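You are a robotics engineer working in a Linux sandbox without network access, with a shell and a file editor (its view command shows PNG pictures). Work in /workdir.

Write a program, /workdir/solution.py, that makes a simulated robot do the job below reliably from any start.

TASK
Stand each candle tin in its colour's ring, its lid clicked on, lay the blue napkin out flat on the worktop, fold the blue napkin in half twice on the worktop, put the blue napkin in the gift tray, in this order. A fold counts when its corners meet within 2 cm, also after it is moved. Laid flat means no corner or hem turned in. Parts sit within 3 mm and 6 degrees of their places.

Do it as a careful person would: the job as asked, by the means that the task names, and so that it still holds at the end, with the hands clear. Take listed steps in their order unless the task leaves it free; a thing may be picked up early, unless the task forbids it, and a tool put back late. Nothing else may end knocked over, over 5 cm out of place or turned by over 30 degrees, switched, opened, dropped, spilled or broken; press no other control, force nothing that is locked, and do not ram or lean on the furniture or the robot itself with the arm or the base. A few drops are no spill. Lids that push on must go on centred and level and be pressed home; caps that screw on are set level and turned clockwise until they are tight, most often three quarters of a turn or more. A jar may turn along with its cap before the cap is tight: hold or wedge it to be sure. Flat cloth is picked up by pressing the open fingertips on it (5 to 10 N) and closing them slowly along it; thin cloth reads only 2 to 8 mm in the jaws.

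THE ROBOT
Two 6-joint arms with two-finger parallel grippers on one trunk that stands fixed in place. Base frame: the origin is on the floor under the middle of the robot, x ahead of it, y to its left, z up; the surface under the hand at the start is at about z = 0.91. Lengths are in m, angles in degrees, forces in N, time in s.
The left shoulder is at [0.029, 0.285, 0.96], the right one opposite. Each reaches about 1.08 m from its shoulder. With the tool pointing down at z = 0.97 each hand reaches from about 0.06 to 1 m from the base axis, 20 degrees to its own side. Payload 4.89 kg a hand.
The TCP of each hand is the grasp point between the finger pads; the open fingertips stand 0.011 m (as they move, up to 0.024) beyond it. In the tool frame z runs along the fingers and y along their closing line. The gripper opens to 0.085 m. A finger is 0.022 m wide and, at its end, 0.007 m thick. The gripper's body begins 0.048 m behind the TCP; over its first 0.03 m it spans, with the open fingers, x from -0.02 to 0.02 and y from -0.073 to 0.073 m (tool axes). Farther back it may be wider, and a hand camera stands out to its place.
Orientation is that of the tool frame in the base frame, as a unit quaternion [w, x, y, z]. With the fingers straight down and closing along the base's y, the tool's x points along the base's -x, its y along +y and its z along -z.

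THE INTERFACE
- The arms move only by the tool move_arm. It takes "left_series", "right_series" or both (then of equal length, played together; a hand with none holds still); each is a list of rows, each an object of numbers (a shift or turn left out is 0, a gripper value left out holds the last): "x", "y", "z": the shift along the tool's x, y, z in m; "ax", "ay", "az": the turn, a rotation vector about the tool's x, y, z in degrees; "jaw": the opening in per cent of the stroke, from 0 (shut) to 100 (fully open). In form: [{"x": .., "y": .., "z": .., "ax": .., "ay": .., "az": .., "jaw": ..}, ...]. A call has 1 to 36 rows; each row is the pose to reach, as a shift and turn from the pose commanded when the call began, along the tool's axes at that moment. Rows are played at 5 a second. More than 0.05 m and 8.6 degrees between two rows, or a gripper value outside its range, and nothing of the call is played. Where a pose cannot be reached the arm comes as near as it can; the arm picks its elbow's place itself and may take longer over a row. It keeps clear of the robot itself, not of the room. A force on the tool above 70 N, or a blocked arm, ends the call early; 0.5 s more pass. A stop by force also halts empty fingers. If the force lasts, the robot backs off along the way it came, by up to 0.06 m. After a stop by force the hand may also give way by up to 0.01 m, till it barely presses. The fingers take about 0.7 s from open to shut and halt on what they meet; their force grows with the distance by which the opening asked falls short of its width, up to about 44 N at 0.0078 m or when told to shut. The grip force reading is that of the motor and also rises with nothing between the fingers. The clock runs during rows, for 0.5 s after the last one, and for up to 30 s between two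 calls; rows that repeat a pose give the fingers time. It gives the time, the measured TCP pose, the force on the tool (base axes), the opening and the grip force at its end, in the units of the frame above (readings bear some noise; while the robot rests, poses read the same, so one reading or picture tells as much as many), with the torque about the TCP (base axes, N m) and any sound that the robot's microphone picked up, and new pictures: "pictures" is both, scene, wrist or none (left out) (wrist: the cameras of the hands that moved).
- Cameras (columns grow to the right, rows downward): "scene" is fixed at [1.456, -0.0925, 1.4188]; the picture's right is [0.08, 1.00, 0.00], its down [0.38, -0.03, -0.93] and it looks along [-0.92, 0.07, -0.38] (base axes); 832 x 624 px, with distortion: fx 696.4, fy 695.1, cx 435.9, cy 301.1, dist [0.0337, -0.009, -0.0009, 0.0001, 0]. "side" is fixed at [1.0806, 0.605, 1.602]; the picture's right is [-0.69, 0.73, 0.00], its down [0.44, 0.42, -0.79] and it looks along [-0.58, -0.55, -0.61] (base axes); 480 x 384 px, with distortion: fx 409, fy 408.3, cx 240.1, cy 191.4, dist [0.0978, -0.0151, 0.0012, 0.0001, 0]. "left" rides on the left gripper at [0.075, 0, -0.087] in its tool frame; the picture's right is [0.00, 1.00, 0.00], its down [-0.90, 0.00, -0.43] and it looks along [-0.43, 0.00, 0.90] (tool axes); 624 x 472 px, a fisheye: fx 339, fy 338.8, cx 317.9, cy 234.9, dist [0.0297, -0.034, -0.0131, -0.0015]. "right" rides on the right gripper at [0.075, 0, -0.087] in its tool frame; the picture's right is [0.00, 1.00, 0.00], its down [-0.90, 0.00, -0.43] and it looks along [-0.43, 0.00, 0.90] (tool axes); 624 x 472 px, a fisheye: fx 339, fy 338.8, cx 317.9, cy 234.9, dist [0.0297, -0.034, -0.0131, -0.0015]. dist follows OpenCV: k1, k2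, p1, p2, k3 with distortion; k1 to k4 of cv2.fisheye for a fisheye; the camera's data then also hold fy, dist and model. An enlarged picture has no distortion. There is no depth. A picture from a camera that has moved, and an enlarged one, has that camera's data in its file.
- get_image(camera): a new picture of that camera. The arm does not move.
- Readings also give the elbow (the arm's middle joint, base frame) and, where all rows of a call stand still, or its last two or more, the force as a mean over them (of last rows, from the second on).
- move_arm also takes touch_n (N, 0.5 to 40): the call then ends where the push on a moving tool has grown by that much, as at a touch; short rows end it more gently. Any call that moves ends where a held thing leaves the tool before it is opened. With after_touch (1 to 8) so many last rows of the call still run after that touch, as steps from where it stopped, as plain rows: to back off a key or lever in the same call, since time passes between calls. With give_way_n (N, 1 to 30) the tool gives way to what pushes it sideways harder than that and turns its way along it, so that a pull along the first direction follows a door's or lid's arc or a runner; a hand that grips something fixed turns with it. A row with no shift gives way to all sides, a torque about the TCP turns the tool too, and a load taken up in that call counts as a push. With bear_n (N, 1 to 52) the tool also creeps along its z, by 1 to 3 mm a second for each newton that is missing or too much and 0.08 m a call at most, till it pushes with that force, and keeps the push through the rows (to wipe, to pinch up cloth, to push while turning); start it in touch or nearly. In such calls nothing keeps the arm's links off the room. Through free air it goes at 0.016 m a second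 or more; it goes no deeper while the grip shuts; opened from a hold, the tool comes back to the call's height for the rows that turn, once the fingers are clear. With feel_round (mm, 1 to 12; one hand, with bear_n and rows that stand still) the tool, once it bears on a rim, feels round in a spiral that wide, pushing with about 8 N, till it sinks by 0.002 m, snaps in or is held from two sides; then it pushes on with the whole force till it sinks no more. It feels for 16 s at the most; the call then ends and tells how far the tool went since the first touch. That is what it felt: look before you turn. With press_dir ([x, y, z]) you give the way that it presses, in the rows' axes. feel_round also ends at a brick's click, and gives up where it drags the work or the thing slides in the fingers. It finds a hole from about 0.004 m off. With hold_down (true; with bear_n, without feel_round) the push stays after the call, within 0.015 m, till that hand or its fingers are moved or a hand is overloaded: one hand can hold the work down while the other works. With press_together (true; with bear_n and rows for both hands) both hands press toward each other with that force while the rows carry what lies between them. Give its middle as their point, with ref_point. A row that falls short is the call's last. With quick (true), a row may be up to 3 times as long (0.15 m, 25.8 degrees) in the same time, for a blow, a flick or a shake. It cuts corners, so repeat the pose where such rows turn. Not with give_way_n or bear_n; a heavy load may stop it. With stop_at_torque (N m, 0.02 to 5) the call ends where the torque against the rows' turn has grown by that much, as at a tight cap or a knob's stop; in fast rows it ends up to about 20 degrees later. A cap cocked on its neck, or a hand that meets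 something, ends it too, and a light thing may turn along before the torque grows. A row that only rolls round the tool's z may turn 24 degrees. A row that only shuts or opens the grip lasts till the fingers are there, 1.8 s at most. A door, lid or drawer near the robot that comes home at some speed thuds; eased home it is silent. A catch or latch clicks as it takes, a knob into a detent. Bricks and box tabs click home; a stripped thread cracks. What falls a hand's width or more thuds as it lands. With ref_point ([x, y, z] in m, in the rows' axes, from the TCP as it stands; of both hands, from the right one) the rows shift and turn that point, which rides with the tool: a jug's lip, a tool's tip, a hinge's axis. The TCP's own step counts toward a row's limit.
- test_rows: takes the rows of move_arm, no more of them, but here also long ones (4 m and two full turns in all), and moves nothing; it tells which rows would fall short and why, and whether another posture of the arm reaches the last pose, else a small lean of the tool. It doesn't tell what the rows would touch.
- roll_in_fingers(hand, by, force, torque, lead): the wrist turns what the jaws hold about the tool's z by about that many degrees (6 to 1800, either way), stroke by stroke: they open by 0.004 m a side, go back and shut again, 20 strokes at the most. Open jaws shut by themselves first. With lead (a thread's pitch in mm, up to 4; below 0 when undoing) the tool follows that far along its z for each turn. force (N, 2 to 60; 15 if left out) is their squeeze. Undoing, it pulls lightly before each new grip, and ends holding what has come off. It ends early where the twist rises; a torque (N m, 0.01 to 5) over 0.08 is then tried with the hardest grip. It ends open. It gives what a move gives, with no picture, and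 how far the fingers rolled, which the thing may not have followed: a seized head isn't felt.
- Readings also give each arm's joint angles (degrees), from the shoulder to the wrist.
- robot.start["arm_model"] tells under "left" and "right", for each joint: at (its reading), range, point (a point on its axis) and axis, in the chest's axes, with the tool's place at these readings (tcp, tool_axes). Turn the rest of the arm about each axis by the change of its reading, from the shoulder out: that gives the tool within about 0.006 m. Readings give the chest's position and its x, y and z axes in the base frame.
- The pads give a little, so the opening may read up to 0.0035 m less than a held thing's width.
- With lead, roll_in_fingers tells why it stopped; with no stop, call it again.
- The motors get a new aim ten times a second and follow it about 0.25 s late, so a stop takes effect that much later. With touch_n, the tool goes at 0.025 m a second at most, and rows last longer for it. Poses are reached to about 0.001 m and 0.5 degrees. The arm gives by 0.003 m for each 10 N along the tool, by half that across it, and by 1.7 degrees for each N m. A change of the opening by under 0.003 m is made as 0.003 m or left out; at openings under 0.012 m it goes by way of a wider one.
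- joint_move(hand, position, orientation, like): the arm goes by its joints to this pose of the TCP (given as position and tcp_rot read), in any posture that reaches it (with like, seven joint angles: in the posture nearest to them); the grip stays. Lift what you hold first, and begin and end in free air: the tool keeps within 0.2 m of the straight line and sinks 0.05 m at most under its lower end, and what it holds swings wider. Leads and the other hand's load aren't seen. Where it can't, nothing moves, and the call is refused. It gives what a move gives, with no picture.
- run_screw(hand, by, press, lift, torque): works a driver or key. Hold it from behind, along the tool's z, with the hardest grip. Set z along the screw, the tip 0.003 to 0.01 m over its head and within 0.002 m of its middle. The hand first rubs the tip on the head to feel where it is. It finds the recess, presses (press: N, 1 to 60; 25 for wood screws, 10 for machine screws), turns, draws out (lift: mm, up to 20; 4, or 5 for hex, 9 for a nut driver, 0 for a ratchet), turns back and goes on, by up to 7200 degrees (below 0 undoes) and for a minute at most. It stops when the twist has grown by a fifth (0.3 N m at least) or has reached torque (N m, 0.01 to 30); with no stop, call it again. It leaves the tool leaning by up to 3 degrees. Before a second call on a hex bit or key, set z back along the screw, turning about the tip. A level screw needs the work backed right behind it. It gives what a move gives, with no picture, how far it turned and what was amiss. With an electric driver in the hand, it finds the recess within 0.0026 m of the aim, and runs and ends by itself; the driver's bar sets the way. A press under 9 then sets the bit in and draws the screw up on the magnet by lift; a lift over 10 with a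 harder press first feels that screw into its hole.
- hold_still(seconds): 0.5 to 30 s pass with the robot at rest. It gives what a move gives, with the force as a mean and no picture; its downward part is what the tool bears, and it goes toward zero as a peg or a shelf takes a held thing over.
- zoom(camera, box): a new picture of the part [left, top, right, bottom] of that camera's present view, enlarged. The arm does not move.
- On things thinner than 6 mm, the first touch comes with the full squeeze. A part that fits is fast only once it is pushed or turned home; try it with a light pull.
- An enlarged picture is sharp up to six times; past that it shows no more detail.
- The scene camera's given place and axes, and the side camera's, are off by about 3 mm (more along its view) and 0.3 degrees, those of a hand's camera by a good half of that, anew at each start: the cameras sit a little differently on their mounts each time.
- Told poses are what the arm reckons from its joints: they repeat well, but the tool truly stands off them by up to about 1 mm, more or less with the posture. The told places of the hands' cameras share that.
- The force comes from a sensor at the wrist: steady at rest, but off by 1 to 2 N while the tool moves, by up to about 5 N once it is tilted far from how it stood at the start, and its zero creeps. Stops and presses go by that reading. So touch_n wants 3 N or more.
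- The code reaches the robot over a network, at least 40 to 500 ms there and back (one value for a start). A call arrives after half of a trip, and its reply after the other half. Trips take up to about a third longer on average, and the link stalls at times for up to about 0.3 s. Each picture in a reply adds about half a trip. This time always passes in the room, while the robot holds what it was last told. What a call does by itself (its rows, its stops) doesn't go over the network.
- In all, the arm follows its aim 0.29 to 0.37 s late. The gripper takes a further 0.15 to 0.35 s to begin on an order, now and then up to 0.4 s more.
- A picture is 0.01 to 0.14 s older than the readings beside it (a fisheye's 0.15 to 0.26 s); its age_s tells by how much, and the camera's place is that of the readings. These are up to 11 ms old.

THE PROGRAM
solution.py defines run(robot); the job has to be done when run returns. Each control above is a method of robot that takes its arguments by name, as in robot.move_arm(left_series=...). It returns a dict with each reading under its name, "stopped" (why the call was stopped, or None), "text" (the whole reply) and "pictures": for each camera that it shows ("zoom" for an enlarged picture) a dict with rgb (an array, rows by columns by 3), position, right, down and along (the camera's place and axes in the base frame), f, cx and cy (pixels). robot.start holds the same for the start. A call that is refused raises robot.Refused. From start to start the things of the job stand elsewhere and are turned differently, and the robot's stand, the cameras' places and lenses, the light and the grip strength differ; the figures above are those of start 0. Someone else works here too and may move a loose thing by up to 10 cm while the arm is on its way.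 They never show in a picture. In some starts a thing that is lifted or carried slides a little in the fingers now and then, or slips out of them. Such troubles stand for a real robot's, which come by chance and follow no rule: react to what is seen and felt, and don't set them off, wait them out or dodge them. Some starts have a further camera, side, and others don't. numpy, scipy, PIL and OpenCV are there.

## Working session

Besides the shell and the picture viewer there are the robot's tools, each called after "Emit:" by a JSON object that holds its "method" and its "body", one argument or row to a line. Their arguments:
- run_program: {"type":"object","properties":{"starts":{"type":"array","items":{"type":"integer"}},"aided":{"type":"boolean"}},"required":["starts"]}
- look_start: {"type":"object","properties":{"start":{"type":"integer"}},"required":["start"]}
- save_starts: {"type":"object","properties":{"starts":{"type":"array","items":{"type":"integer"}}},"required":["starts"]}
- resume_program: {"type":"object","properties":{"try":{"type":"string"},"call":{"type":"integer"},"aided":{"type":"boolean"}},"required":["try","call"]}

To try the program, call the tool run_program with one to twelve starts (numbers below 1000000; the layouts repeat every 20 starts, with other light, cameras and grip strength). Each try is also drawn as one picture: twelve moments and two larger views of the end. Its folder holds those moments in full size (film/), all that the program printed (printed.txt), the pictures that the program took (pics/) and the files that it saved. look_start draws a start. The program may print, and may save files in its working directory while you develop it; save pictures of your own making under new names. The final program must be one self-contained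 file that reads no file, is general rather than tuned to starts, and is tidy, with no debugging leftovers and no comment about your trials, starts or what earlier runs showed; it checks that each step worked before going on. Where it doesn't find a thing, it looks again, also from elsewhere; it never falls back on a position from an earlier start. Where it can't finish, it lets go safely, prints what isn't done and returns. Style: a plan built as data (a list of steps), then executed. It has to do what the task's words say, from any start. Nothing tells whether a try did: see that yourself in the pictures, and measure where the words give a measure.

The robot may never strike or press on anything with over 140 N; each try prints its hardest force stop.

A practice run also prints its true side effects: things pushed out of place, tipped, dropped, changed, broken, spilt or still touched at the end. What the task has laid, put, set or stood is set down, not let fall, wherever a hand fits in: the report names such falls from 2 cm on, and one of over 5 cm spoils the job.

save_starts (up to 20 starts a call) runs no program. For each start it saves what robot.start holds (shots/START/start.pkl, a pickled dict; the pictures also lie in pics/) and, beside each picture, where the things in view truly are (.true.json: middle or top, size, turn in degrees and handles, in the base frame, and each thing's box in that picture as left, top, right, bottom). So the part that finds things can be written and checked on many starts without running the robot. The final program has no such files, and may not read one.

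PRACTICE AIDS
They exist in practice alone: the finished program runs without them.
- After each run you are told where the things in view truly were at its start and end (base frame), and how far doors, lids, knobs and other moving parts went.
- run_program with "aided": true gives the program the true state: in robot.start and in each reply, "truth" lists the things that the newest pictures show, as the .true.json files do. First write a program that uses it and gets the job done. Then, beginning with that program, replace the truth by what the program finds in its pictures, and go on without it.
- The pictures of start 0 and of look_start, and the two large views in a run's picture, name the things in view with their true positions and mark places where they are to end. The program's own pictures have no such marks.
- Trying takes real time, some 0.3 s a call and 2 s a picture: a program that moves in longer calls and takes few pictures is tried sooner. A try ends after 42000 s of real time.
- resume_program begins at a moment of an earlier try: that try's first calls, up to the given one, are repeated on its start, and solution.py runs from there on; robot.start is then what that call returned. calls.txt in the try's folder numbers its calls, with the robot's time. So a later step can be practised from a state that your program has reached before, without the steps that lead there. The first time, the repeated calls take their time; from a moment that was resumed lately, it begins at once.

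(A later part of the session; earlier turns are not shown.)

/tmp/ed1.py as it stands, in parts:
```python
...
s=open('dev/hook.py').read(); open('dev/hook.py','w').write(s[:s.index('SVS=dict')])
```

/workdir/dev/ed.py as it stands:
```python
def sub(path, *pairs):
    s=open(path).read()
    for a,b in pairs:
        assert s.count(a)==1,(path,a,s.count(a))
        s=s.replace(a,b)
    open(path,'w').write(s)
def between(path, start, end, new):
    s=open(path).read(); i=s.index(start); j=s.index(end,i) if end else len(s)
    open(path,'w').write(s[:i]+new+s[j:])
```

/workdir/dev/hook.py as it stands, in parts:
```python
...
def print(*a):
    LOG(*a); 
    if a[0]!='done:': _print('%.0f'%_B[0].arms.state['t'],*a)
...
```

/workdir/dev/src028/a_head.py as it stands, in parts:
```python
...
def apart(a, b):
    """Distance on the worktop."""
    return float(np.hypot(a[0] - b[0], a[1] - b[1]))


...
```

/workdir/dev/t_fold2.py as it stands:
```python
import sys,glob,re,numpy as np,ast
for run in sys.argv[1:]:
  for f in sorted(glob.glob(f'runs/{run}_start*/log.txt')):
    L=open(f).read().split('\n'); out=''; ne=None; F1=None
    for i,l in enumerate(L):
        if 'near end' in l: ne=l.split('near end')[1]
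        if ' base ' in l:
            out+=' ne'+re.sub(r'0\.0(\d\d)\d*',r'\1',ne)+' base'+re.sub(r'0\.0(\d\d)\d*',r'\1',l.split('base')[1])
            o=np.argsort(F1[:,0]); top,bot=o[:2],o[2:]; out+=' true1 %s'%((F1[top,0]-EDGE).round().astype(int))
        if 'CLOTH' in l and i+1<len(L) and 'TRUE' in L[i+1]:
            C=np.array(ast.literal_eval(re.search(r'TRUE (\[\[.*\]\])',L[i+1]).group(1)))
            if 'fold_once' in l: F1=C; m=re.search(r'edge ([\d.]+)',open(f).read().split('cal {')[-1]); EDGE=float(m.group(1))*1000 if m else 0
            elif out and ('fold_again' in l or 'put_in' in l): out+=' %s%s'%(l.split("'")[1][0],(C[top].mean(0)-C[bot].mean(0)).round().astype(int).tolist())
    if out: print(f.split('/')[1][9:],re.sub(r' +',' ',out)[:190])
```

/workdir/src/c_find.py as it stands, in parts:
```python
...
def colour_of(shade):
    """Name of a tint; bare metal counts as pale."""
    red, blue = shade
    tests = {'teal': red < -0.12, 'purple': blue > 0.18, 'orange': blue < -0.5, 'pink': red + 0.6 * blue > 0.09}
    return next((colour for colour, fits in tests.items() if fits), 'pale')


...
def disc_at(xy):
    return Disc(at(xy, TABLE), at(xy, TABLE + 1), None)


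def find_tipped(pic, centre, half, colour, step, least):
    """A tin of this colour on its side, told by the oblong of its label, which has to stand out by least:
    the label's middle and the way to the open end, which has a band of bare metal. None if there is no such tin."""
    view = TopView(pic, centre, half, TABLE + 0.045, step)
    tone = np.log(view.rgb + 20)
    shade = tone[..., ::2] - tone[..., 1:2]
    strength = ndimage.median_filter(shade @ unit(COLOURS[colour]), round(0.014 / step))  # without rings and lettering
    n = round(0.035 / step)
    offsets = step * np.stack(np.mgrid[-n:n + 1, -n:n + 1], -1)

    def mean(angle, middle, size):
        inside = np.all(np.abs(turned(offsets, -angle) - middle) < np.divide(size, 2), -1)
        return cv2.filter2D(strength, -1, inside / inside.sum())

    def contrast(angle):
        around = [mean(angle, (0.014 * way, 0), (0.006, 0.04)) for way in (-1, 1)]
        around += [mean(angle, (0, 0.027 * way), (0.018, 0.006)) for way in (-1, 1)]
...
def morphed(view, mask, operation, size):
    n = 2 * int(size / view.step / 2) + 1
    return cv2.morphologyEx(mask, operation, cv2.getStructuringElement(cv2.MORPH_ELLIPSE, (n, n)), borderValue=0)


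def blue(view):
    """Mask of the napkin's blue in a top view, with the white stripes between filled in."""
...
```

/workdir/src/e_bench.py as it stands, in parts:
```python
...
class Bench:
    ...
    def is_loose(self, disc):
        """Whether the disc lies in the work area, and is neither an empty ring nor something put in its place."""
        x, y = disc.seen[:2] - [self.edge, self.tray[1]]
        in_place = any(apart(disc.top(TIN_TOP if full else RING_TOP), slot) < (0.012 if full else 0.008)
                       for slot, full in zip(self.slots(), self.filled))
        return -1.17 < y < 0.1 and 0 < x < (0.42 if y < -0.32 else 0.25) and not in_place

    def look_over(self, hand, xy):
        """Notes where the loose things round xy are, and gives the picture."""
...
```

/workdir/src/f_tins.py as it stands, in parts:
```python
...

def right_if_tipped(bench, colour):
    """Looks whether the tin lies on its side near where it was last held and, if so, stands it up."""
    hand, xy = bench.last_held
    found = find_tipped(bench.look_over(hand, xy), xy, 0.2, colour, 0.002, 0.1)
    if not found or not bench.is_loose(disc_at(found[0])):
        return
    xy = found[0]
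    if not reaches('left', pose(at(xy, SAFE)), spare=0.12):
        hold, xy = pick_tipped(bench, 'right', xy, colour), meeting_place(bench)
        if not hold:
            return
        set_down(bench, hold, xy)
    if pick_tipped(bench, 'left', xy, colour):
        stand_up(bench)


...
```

```bash
cd /workdir && sed 's/ \+/ /g' runs/031_start327/log.txt | cut -c1-170 | sed -n 8,75p; cat pk.py
```

```text
28 discs q6 pale(0.51,-0.49)[-0.01,-0.05] teal(0.50,-0.17)[-0.48,-0.11] purple(0.67,-0.25)[0.35,0.44] pale(0.53,-0.36)[0.10,-0.16] pale(0.68,-0.37)[0.13,-0.23] orange(0.6
32 fit q7 tin [ 0.542 -0.2821 0.9428] [ 3.5 2.5 -1.2] 0.0 0.53
40 fit q8 tin [ 0.5404 -0.2852 0.9424] [ 1.9 -0.6 -1.6] 0.0 0.51
40 done: the right camera calibrated
44 fit q9 tin [ 0.5025 -0.1656 0.9452] [1. 3.2 1.2] 0.0 0.61
71 LAID [0.573, 0.349, 0.94] 90
81 TEXT ['left'] {} stopped in row 13 (left hand): the held thing left the tool; the commanded pose is now the measured one
81 trouble the teal tin stood in its ring stopped in row 13 (left hand): the held thing left the tool
88 discs q10 pale(0.51,-0.49)[-0.01,-0.06] purple(0.67,-0.25)[0.35,0.44] pale(0.68,-0.36)[0.12,-0.24] orange(0.69,-0.15)[0.36,-0.78] pale(0.54,-0.36)[0.10,-0.16] pink(0.5
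91 discs q11 pale(0.58,0.31)[0.03,-0.16] pale(0.56,0.50)[0.14,-0.34] pale(0.65,0.56)[0.15,-0.38] pale(0.56,0.56)[0.14,-0.34] pale(0.65,0.49)[0.14,-0.36] pale(0.75,0.48)[0
95 fit q12 tin [ 0.504 -0.4958 0.9384] [ -8.3 -11.7 -5.6] 0.0 0.52
95 fit q13 tin [ 0.5298 -0.4593 0.9496] [ 15.3 12.2 -14.4] 0.0 0.26
95 fit q14 tin [ 0.5127 -0.4513 0.9939] [-4.1 7.6 9.9] 0.0 0.2
95 trouble the teal tin stood in its ring it is not where it was seen
104 discs q15 pale(0.51,-0.49)[-0.01,-0.06] purple(0.67,-0.25)[0.35,0.44] orange(0.69,-0.15)[0.35,-0.79] pale(0.68,-0.36)[0.12,-0.24] pale(0.54,-0.36)[0.10,-0.16] pink(0.
106 discs q16 pale(0.58,0.31)[0.03,-0.15] pale(0.56,0.50)[0.14,-0.33] pale(0.65,0.57)[0.15,-0.37] pale(0.56,0.56)[0.14,-0.34] pale(0.65,0.49)[0.14,-0.36] pale(0.75,0.48)[
110 fit q17 tin [ 0.5043 -0.497 0.9382] [ -7. -12. -5.8] 0.0 0.54
110 fit q18 tin [ 0.53 -0.4597 0.9487] [ 16.4 12.6 -15.3] 0.0 0.25
110 fit q19 tin [ 0.5101 -0.4588 0.9833] [-5.8 0.9 -0.7] 0.0 0.28
110 trouble the teal tin stood in its ring it is not where it was seen
119 discs q20 pale(0.51,-0.49)[-0.01,-0.07] purple(0.67,-0.25)[0.34,0.43] pale(0.68,-0.36)[0.11,-0.25] orange(0.69,-0.15)[0.36,-0.78] pale(0.54,-0.36)[0.10,-0.16] pink(0.
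121 discs q21 pale(0.58,0.31)[0.03,-0.15] pale(0.65,0.57)[0.15,-0.36] pale(0.56,0.50)[0.14,-0.33] pale(0.55,0.56)[0.14,-0.34] pale(0.65,0.49)[0.14,-0.35] pale(0.75,0.48)[
124 fit q22 tin [ 0.5035 -0.496 0.9385] [ -7.7 -10.9 -5.5] 0.0 0.54
124 fit q23 tin [ 0.531 -0.4594 0.9462] [ 17.4 13. -17.8] 0.0 0.26
124 fit q24 tin [ 0.5106 -0.4521 0.9948] [-5.3 7.7 10.8] 0.0 0.21
124 trouble the teal tin stood in its ring it is not where it was seen
134 discs q25 pale(0.51,-0.49)[-0.01,-0.06] purple(0.67,-0.25)[0.35,0.44] orange(0.69,-0.15)[0.35,-0.78] pale(0.68,-0.36)[0.12,-0.24] pale(0.54,-0.36)[0.10,-0.16] pink(0.
136 discs q26 pale(0.58,0.31)[0.03,-0.15] pale(0.56,0.50)[0.14,-0.33] pale(0.65,0.57)[0.15,-0.37] pale(0.55,0.56)[0.14,-0.34] pale(0.65,0.49)[0.14,-0.36] pale(0.75,0.48)[
139 fit q27 tin [ 0.504 -0.4962 0.9382] [ -7.3 -11.2 -5.8] 0.0 0.54
139 fit q28 tin [ 0.527 -0.461 0.9516] [ 13.4 11.4 -12.4] 0.0 0.24
139 fit q29 tin [ 0.5098 -0.453 0.9952] [-6.1 6.7 11.2] 0.0 0.22
139 trouble the teal tin stood in its ring it is not where it was seen
148 discs q30 pale(0.51,-0.49)[-0.00,-0.07] purple(0.67,-0.25)[0.35,0.44] orange(0.69,-0.15)[0.36,-0.80] pale(0.68,-0.36)[0.12,-0.24] pale(0.54,-0.36)[0.10,-0.17] pink(0.
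152 fit q31 tin [ 0.6833 -0.1528 0.9442] [-0.2 1.4 0.2] 0.0 0.56
159 TEXT ['right'] {} stopped in row 5 (right hand): the held thing left the tool; the commanded pose is now the measured one
159 trouble the orange tin stood in its ring stopped in row 5 (right hand): the held thing left the tool
164 discs q32 purple(0.67,-0.26)[0.37,0.46] pale(0.53,-0.35)[0.06,-0.13] orange(0.69,-0.15)[0.37,-0.87] pink(0.54,-0.29)[0.39,-0.08] pale(0.68,-0.36)[0.13,-0.24]
164 q32 orange
164 tipped [0.587 0.056] 90 0.1 0.37 0.16
168 fit q33 tin [ 0.6871 -0.1478 0.9444] [0.5 1.8 0.4] 0.0 0.55
187 fit q34 tin [0.5196 0.1857 0.9446] [-1.4 -0.3 0.6] 0.0 0.6
193 trouble the orange tin stood in its ring the fingers did not close on it
201 discs q35 pale(0.64,0.49)[0.22,-0.47] orange(0.56,0.49)[0.36,-0.74] pale(0.59,0.32)[0.02,-0.12] orange(0.59,0.21)[0.16,-0.52]
201 q35 orange
201 tipped [ 0.608 -0.006] 160 0.18 0.15 0.26
206 q36 orange
206 tipped [ 0.558 -0.056] 90 0.3 0.46 0.0
219 trouble the orange tin stood in its ring the fingers did not close on it
228 discs q37 pale(0.65,0.49)[0.21,-0.47] orange(0.55,0.49)[0.37,-0.73] orange(0.59,0.21)[0.15,-0.51] pale(0.59,0.32)[0.01,-0.12]
228 q37 orange
228 tipped [ 0.604 -0.008] 160 0.17 0.15 0.38
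234 q38 orange
234 tipped [ 0.554 -0.058] 90 0.3 0.13 0.0
248 trouble the orange tin stood in its ring the fingers did not close on it
257 discs q39 pale(0.64,0.49)[0.21,-0.46] orange(0.55,0.49)[0.36,-0.76] pale(0.59,0.32)[0.01,-0.12] orange(0.59,0.21)[0.15,-0.51]
257 q39 orange
257 tipped [ 0.606 -0.006] 155 0.18 0.18 0.34
262 q40 orange
262 tipped [0.656 0.044] 90 0.16 0.0 0.17
264 fit q41 tin [0.588 0.2117 0.9448] [2.2 2.3 0.8] 0.0 0.58
290 LAID [0.601, 0.401, 0.932] 0
306 SHORT left [ 0.585 0.337 0.963 104.59 0. 0. ] [ 0.001 0. 0.011 0.112 0.041 -0.321] [-0.4 2. 24.9]
310 TIPPED [0.583, 0.312, 0.932] 180 mouth 105
310 trouble the orange tin stood in its ring tipped
315 discs q42 pale(0.51,-0.49)[-0.00,-0.07] purple(0.67,-0.25)[0.35,0.44] pale(0.68,-0.36)[0.12,-0.24] pale(0.54,-0.36)[0.10,-0.16] pink(0.54,-0.29)[0.38,-0.08] pale(0.59
319 fit q43 tin [ 0.6645 -0.2506 0.9444] [0.4 0.9 0.4] 0.0 0.57
336 fit q44 tin [0.5216 0.1854 0.9448] [ 0.6 -0.6 0.8] 0.0 0.62
363 LAID [0.593, 0.37, 0.932] 0
import sys,glob,pickle,cv2,numpy as np,re,os
# pk.py 'glob' key(pic|zoom) cols width
fs=sorted(sum([glob.glob('/workdir/runs/'+g) for g in sys.argv[1].split(',')],[])); key=sys.argv[2]; cols=int(sys.argv[3]); W=int(sys.argv[4]); ims=[]
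for f in fs:
    o=pickle.load(open(f,'rb'))
    if key not in o: continue
    im=np.ascontiguousarray(o[key]['rgb'][:,:,::-1]); im=cv2.resize(im,(W,W*im.shape[0]//im.shape[1]),interpolation=cv2.INTER_AREA)
    cv2.putText(im,f.split('_start')[1][:-4],(3,14),0,.45,(0,255,0),1); ims.append(im)
while len(ims)%cols: ims.append(ims[0]*0)
cv2.imwrite('/workdir/v/t.jpg',np.vstack([np.hstack(ims[r:r+cols]) for r in range(0,len(ims),cols)])); print(len(ims))
```

```bash
cd /workdir && cat > /tmp/p.py <<'E'
import sys; sys.path.insert(0,'dev')
from ed import *
sub('src/c_find.py',('''    n = round(0.035 / step)
    offsets''','''    napkin = morphed(view, blue(view), cv2.MORPH_DILATE, 0.008) > 0
    strength[napkin] = np.median(strength[~napkin]) if not napkin.all() else 0
    n = round(0.035 / step)
    offsets'''))
sub('src/f_tins.py',('''def right_if_tipped(bench, colour):
    """Looks whether the tin lies on its side near where it was last held and, if so, stands it up."""
    hand, xy = bench.last_held
    found = find_tipped(bench.look_over(hand, xy), xy, 0.2, colour, 0.002, 0.1)
    if not found or not bench.is_loose(disc_at(found[0])):
        return
''','''def right_if_tipped(bench, colour):
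    """Looks whether the tin lies on its side near where it was last held and, if so, stands it up."""
    hand, xy = bench.last_held
    found = find_tipped(bench.look_over(hand, xy), xy, 0.2, colour, 0.002, 0.1)
    standing = any(colour_of(disc.shade) == colour for disc in bench.discs)
    if standing or not found or not bench.is_loose(disc_at(found[0])):
        return
'''))
E
python /tmp/p.py; cat > dev/t_tip4.py <<'E'
import cv2,numpy as np,pickle,re,glob,sys
R=[]
LOG=lambda *a:R.append(a)
src=''.join(open(f'/workdir/src/{n}.py').read() for n in ('a_head','b_see','c_find')); exec(src)
def load(f,n):
    p=pickle.load(open(f[:-7]+'q%03d.pkl'%n,'rb')); p['rgb']=cv2.imdecode(p['png'],1); return p
pos={0:[],1:[]}; neg={0:[],1:[]}
for f in sorted(glob.glob('runs/029_start*/log.txt')+glob.glob('runs/031_start*/log.txt')):
    L=open(f).read().split('\n'); true=None
    for i,l in enumerate(L):
        m=re.search(r'TIPPED \[(.*)\] (\d+)',l)
        if m: true=np.array(m.group(1).split(','),float) if m.group(2)=='90' else None
        if 'done:' in l: true=None
        m=re.match(r'\d+   q(\d+) (\w+)',l)
        if not m: continue
        p=load(f,int(m.group(1))); r=re.search(r'\[(.*)\] (\d+) (\S+)',L[i+1]); xy=np.array(r.group(1).split(),float)
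        z=int(p['rgb'].shape[0]==p['rgb'].shape[1]); find_tipped(p,xy,(.12,.05)[z],m.group(2),(.002,.001)[z],.1)
        (pos if true is not None and apart(true,R[-1][1])<.015 else neg)[z].append((R[-1][3],f[5:17],m.group(1),m.group(2)))
for z in (0,1): print(z,'pos',len(pos[z]),sorted(pos[z])[:4],'\n  other',sorted(neg[z])[::-1][:12])
E
python dev/t_tip4.py 2>&1 | sed 's/np.float[0-9]*//g'
```

```text
0 pos 43 [((0.13), '029_start300', '32', 'pink'), ((0.13), '031_start304', '39', 'pink'), ((0.13), '031_start318', '37', 'pink'), ((0.13), '031_start321', '37', 'pink')] 
  other [((0.36), '031_start312', '11', 'teal'), ((0.22), '029_start304', '42', 'pink'), ((0.21), '029_start304', '50', 'pink'), ((0.2), '031_start300', '37', 'pink'), ((0.18), '029_start304', '22', 'orange'), ((0.12), '031_start312', '20', 'orange'), ((0.07), '029_start318', '29', 'purple'), ((0.05), '031_start300', '40', 'pink'), ((0.05), '029_start304', '45', 'pink'), ((0.05), '029_start304', '19', 'orange'), ((0.04), '031_start327', '55', 'pink'), ((0.04), '031_start327', '45', 'purple')]
1 pos 46 [((0.08), '029_start318', '30', 'purple'), ((0.26), '031_start304', '40', 'pink'), ((0.26), '031_start312', '41', 'pink'), ((0.27), '029_start318', '36', 'pink')] 
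  other [((0.56), '031_start312', '12', 'teal'), ((0.45), '031_start318', '20', 'orange'), ((0.41), '031_start321', '22', 'orange'), ((0.4), '031_start312', '22', 'orange'), ((0.4), '031_start304', '21', 'orange'), ((0.31), '029_start304', '43', 'pink'), ((0.3), '029_start304', '51', 'pink'), ((0.29), '031_start300', '38', 'pink'), ((0.12), '029_start304', '20', 'orange'), ((0.1), '031_start327', '36', 'orange'), ((0.09), '031_start327', '46', 'purple'), ((0.07), '029_start304', '46', 'pink')]
```

```bash
cd /workdir && sed -i "s/xy, 0.2, colour, 0.002, 0.1)/xy, 0.2, colour, 0.002, 0.08)/" src/f_tins.py; python dev/t_fold2.py 027 021 022 024 2>&1 | cut -c1-200
```

```text
280  ne [16 17] True base [-15 -12] 4.9 -0.4 true1 [-16 -12] f[0, 2, 6] p[4, 4, 7]
282  ne [19 15] True base [-16 19] -4.3 1.5 true1 [-14 -13] f[-2, 4, 8] p[0, 5, 8]
283  ne [18 17 ] True base [-14 -03] 1.9 0.5 true1 [-20 -12] f[-8, 1, 4] p[-2, 1, 5]
285  ne [21 20] True base [-15 04] 0.6 0.1 true1 [-17 -12] f[0, 4, 6] p[2, 4, 4]
287  ne [17 15] True base [-16 11] -2.0 0.9 true1 [-15 -12] f[-16, -3, 6] p[-10, -2, 10]
289  ne [16 14] True base [-13 00] 0.1 0.8 true1 [-16 -12] f[0, 2, 4] p[4, 2, 4]
290  ne [18 15] True base [-17 19] -4.4 1.1 true1 [-15 -13] f[-14, 4, 2] f[-14, 4, 2] p[-12, 2, 2] p[-12, 4, 6]
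291  ne [16 21 ] True base [-16 03 ] 0.3 -1.9 true1 [-17 -8] f[0, 4, 8] p[3, 6, 8]
293  ne [16 17 ] True base [-15 04] -0.2 -0.0 true1 [-16 -15] f[-3, 4, 3] p[0, 4, 4]
294  ne [16 15] True base [-16 02] -0.1 0.1 true1 [-15 -13] f[-4, 2, 8] p[-2, 2, 8]
299  ne [14 16] True base [-14 -05] 2.9 -0.8 true1 [-15 -8] f[-4, 5, 8] p[1, 6, 6]
201  ne [17 13] True base [-15 21] -5.0 1.5 true1 [-14 -11] f[-8, 2, 0] p[-5, 2, 3]
204  ne [18 19] True base [-14 -01] 1.6 -0.4 true1 [-17 -13] f[-12, 3, 5] p[-6, 4, 10]
206  ne [15 11] True base [-10 -15] 6.0 1.5 true1 [-17 -13] f[-3, 6, 6] p[1, 5, 3]
208  ne [17 17] True base [-13 -00] 2.4 -0.1 true1 [-18 -10] f[-9, 4, 3] p[-4, 4, 4]
210  ne [16 16] True base [-08 36] -8.2 -0.1 true1 [-16 -9] f[-6, 12, 7] f[-6, 12, 7] ne [18 17] False base [-17 09] -2.9 0.7 true1 [-18 4] f[-2, 10, -4] p[3, 11, -4]
212  ne [17 19 ] True base [-16 08] -1.8 -0.7 true1 [-16 -13] f[-5, 6, 7] p[-2, 6, 3]
214  ne [15 13] True base [-11 01] 0.9 0.8 true1 [-14 -10] f[-4, 4, 9] p[-2, 3, 6]
216  ne [16 17] True base [-15 -03] 1.8 -0.4 true1 [-19 -9] f[3, 1, 8] p[3, 2, 8] p[3, 2, 8] p[6, 1, 5]
217  ne [16 18] True base [-15 -00] 1.6 -0.7 true1 [-19 -13] f[0, 3, 12] p[4, 3, 6]
218  ne [16 18] True base [-17 07] 0.5 -0.6 true1 [-16 -10] f[-6, 10, 2] p[-2, 10, 6]
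```

```bash
cd /workdir && grep -h -A1 "CLOTH.*\(fold_again\|put_in\)" runs/027_start28[0235]/log.txt | sed 's/ \+/ /g' | cut -c1-220 | head -30; ls runs/028_start1018 runs/028_start1018/pics | head -30; cat dev/naponly.py; cat nap.sh
```

```text
583 CLOTH q53 ['fold_again'] sides [144 144 145 141] bulge 3 area 0.247 turn 4 blunt 2 [[442, 129], [448, -15], [591, -7], [583, 138]]
583 TRUE [[447, -18, 910], [453, -17, 918], [448, -15, 915], [453, -19, 912]] open 0.26 top 0.931 d [ 6 6 6 6 7 10]
--
628 CLOTH q55 ['put_in_tray'] sides [146 147 148 143] bulge 4 area 0.256 turn 1 blunt 3 [[532, 439], [531, 292], [678, 294], [674, 443]]
628 TRUE [[530, 292, 916], [538, 293, 924], [532, 296, 922], [533, 290, 916]] open 0.26 top 0.932 d [ 4 7 7 9 10 11]
--
552 CLOTH q52 ['fold_again'] sides [144 142 146 144] bulge 4 area 0.247 turn -5 blunt 1 [[403, 107], [389, -37], [531, -52], [546, 93]]
552 TRUE [[389, -42, 907], [388, -37, 919], [388, -34, 912], [392, -37, 908]] open 0.26 top 0.927 d [ 6 6 8 9 12 13]
--
594 CLOTH q54 ['put_in_tray'] sides [148 146 148 143] bulge 3 area 0.255 turn -0 blunt 2 [[480, 336], [477, 188], [623, 187], [623, 335]]
594 TRUE [[478, 185, 916], [479, 191, 926], [478, 194, 922], [479, 190, 917]] open 0.26 top 0.93 d [ 5 5 6 9 11 12]
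--
573 CLOTH q54 ['fold_again'] sides [143 146 143 145] bulge 5 area 0.253 turn 1 blunt 1 [[495, 138], [497, -5], [643, -2], [639, 141]]
573 TRUE [[503, -8, 911], [502, -9, 915], [494, -6, 915], [509, -9, 911]] open 0.26 top 0.932 d [ 4 6 8 9 10 16]
--
616 CLOTH q56 ['put_in_tray'] sides [147 151 147 147] bulge 4 area 0.262 turn -1 blunt 2 [[584, 487], [580, 340], [731, 340], [731, 487]]
616 TRUE [[584, 340, 916], [587, 339, 923], [579, 341, 919], [587, 338, 916]] open 0.26 top 0.935 d [4 6 7 8 9 9]
--
630 CLOTH q57 ['fold_again'] sides [146 144 143 141] bulge 3 area 0.246 turn 0 blunt 4 [[545, 93], [541, -53], [685, -51], [686, 93]]
630 TRUE [[543, -55, 908], [548, -52, 916], [543, -50, 914], [548, -56, 911]] open 0.27 top 0.928 d [ 6 6 6 8 8 10]
--
670 CLOTH q59 ['put_in_tray'] sides [148 145 146 142] bulge 4 area 0.253 turn 1 blunt 5 [[630, 335], [628, 187], [773, 191], [771, 338]]
670 TRUE [[628, 187, 916], [636, 190, 921], [629, 192, 920], [632, 187, 916]] open 0.26 top 0.93 d [ 4 6 7 7 7 10]
runs/028_start1018:
calls.txt
film
film.png
pics
printed.txt
solution.py

runs/028_start1018/pics:
000_left.json
000_left.png
000_right.json
000_right.png
000_scene.json
000_scene.png
000_side.json
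000_side.png
002_left.json
002_left.png
005_zoom.json
005_zoom.png
009_zoom.json
009_zoom.png
012_left.json
012_left.png
014_left.json
014_left.png
017_right.json
017_right.png
020_zoom.json

LAY_FLAT=LAY_FLAT._replace(tries=3)
PLAN=PLAN[:2]+[LAY_FLAT]+[s._replace(tries=2) for s in PLAN[-3:]]
_rec=recover
def recover(b):
    _rec(b)
    if isinstance(__import__('sys').exc_info()[1],Rumpled): PLAN[:]=[s._replace(tries=0) for s in PLAN]; globals()['LAY_FLAT']=PLAN[2]

KEYS={0:(.613,.075),1:(.651,.013),2:(.568,-.054),3:(.674,.08),4:(.761,.003),5:(.721,-.024),6:(.716,-.011),7:(.624,.022),8:(.727,.007),9:(.621,-.003),10:(.56,.049),11:(.518,-.104),12:(.707,-.093),13:(.601,-.052),14:(.594,-.102),15:(.684,-.038),16:(.621,.135),17:(.576,.012),18:(.61,.111),19:(.697,-.095)}
_run3=run
def run(robot):
    c=np.array([t for t in robot.start['truth'] if t['name']=='blue napkin'][0]['centre'][:2]); k=min(KEYS,key=lambda k:np.linalg.norm(c-KEYS[k]))
    V.update(off={0:0,2:0,8:0,3:.02,5:.02,9:.02,11:.02}.get(k,.035)); _run3(robot); LOG(V)
# nap.sh RUN : short napkin report per start
for d in runs/$1_start*; do echo "== ${d#*start}"; grep -v 'done:\|cal \|  fit\|discs\|held\|{.off\| hem \|near end' $d/log.txt | awk -v pat="${2:-fold_once}" '$0~pat{f=1} f' | sed -e 's/TRUE .*open/TRUE/' -e 's/ blunt \([0-9]*\) .*/ blunt \1/' -e 's/CLOTH //' | cut -c1-${3:-170} | awk '/TRUE/{$1="";printf "%s",$0;next}{printf "%s%s",(NR>1?"\n":""),$0}END{print ""}'; done
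```

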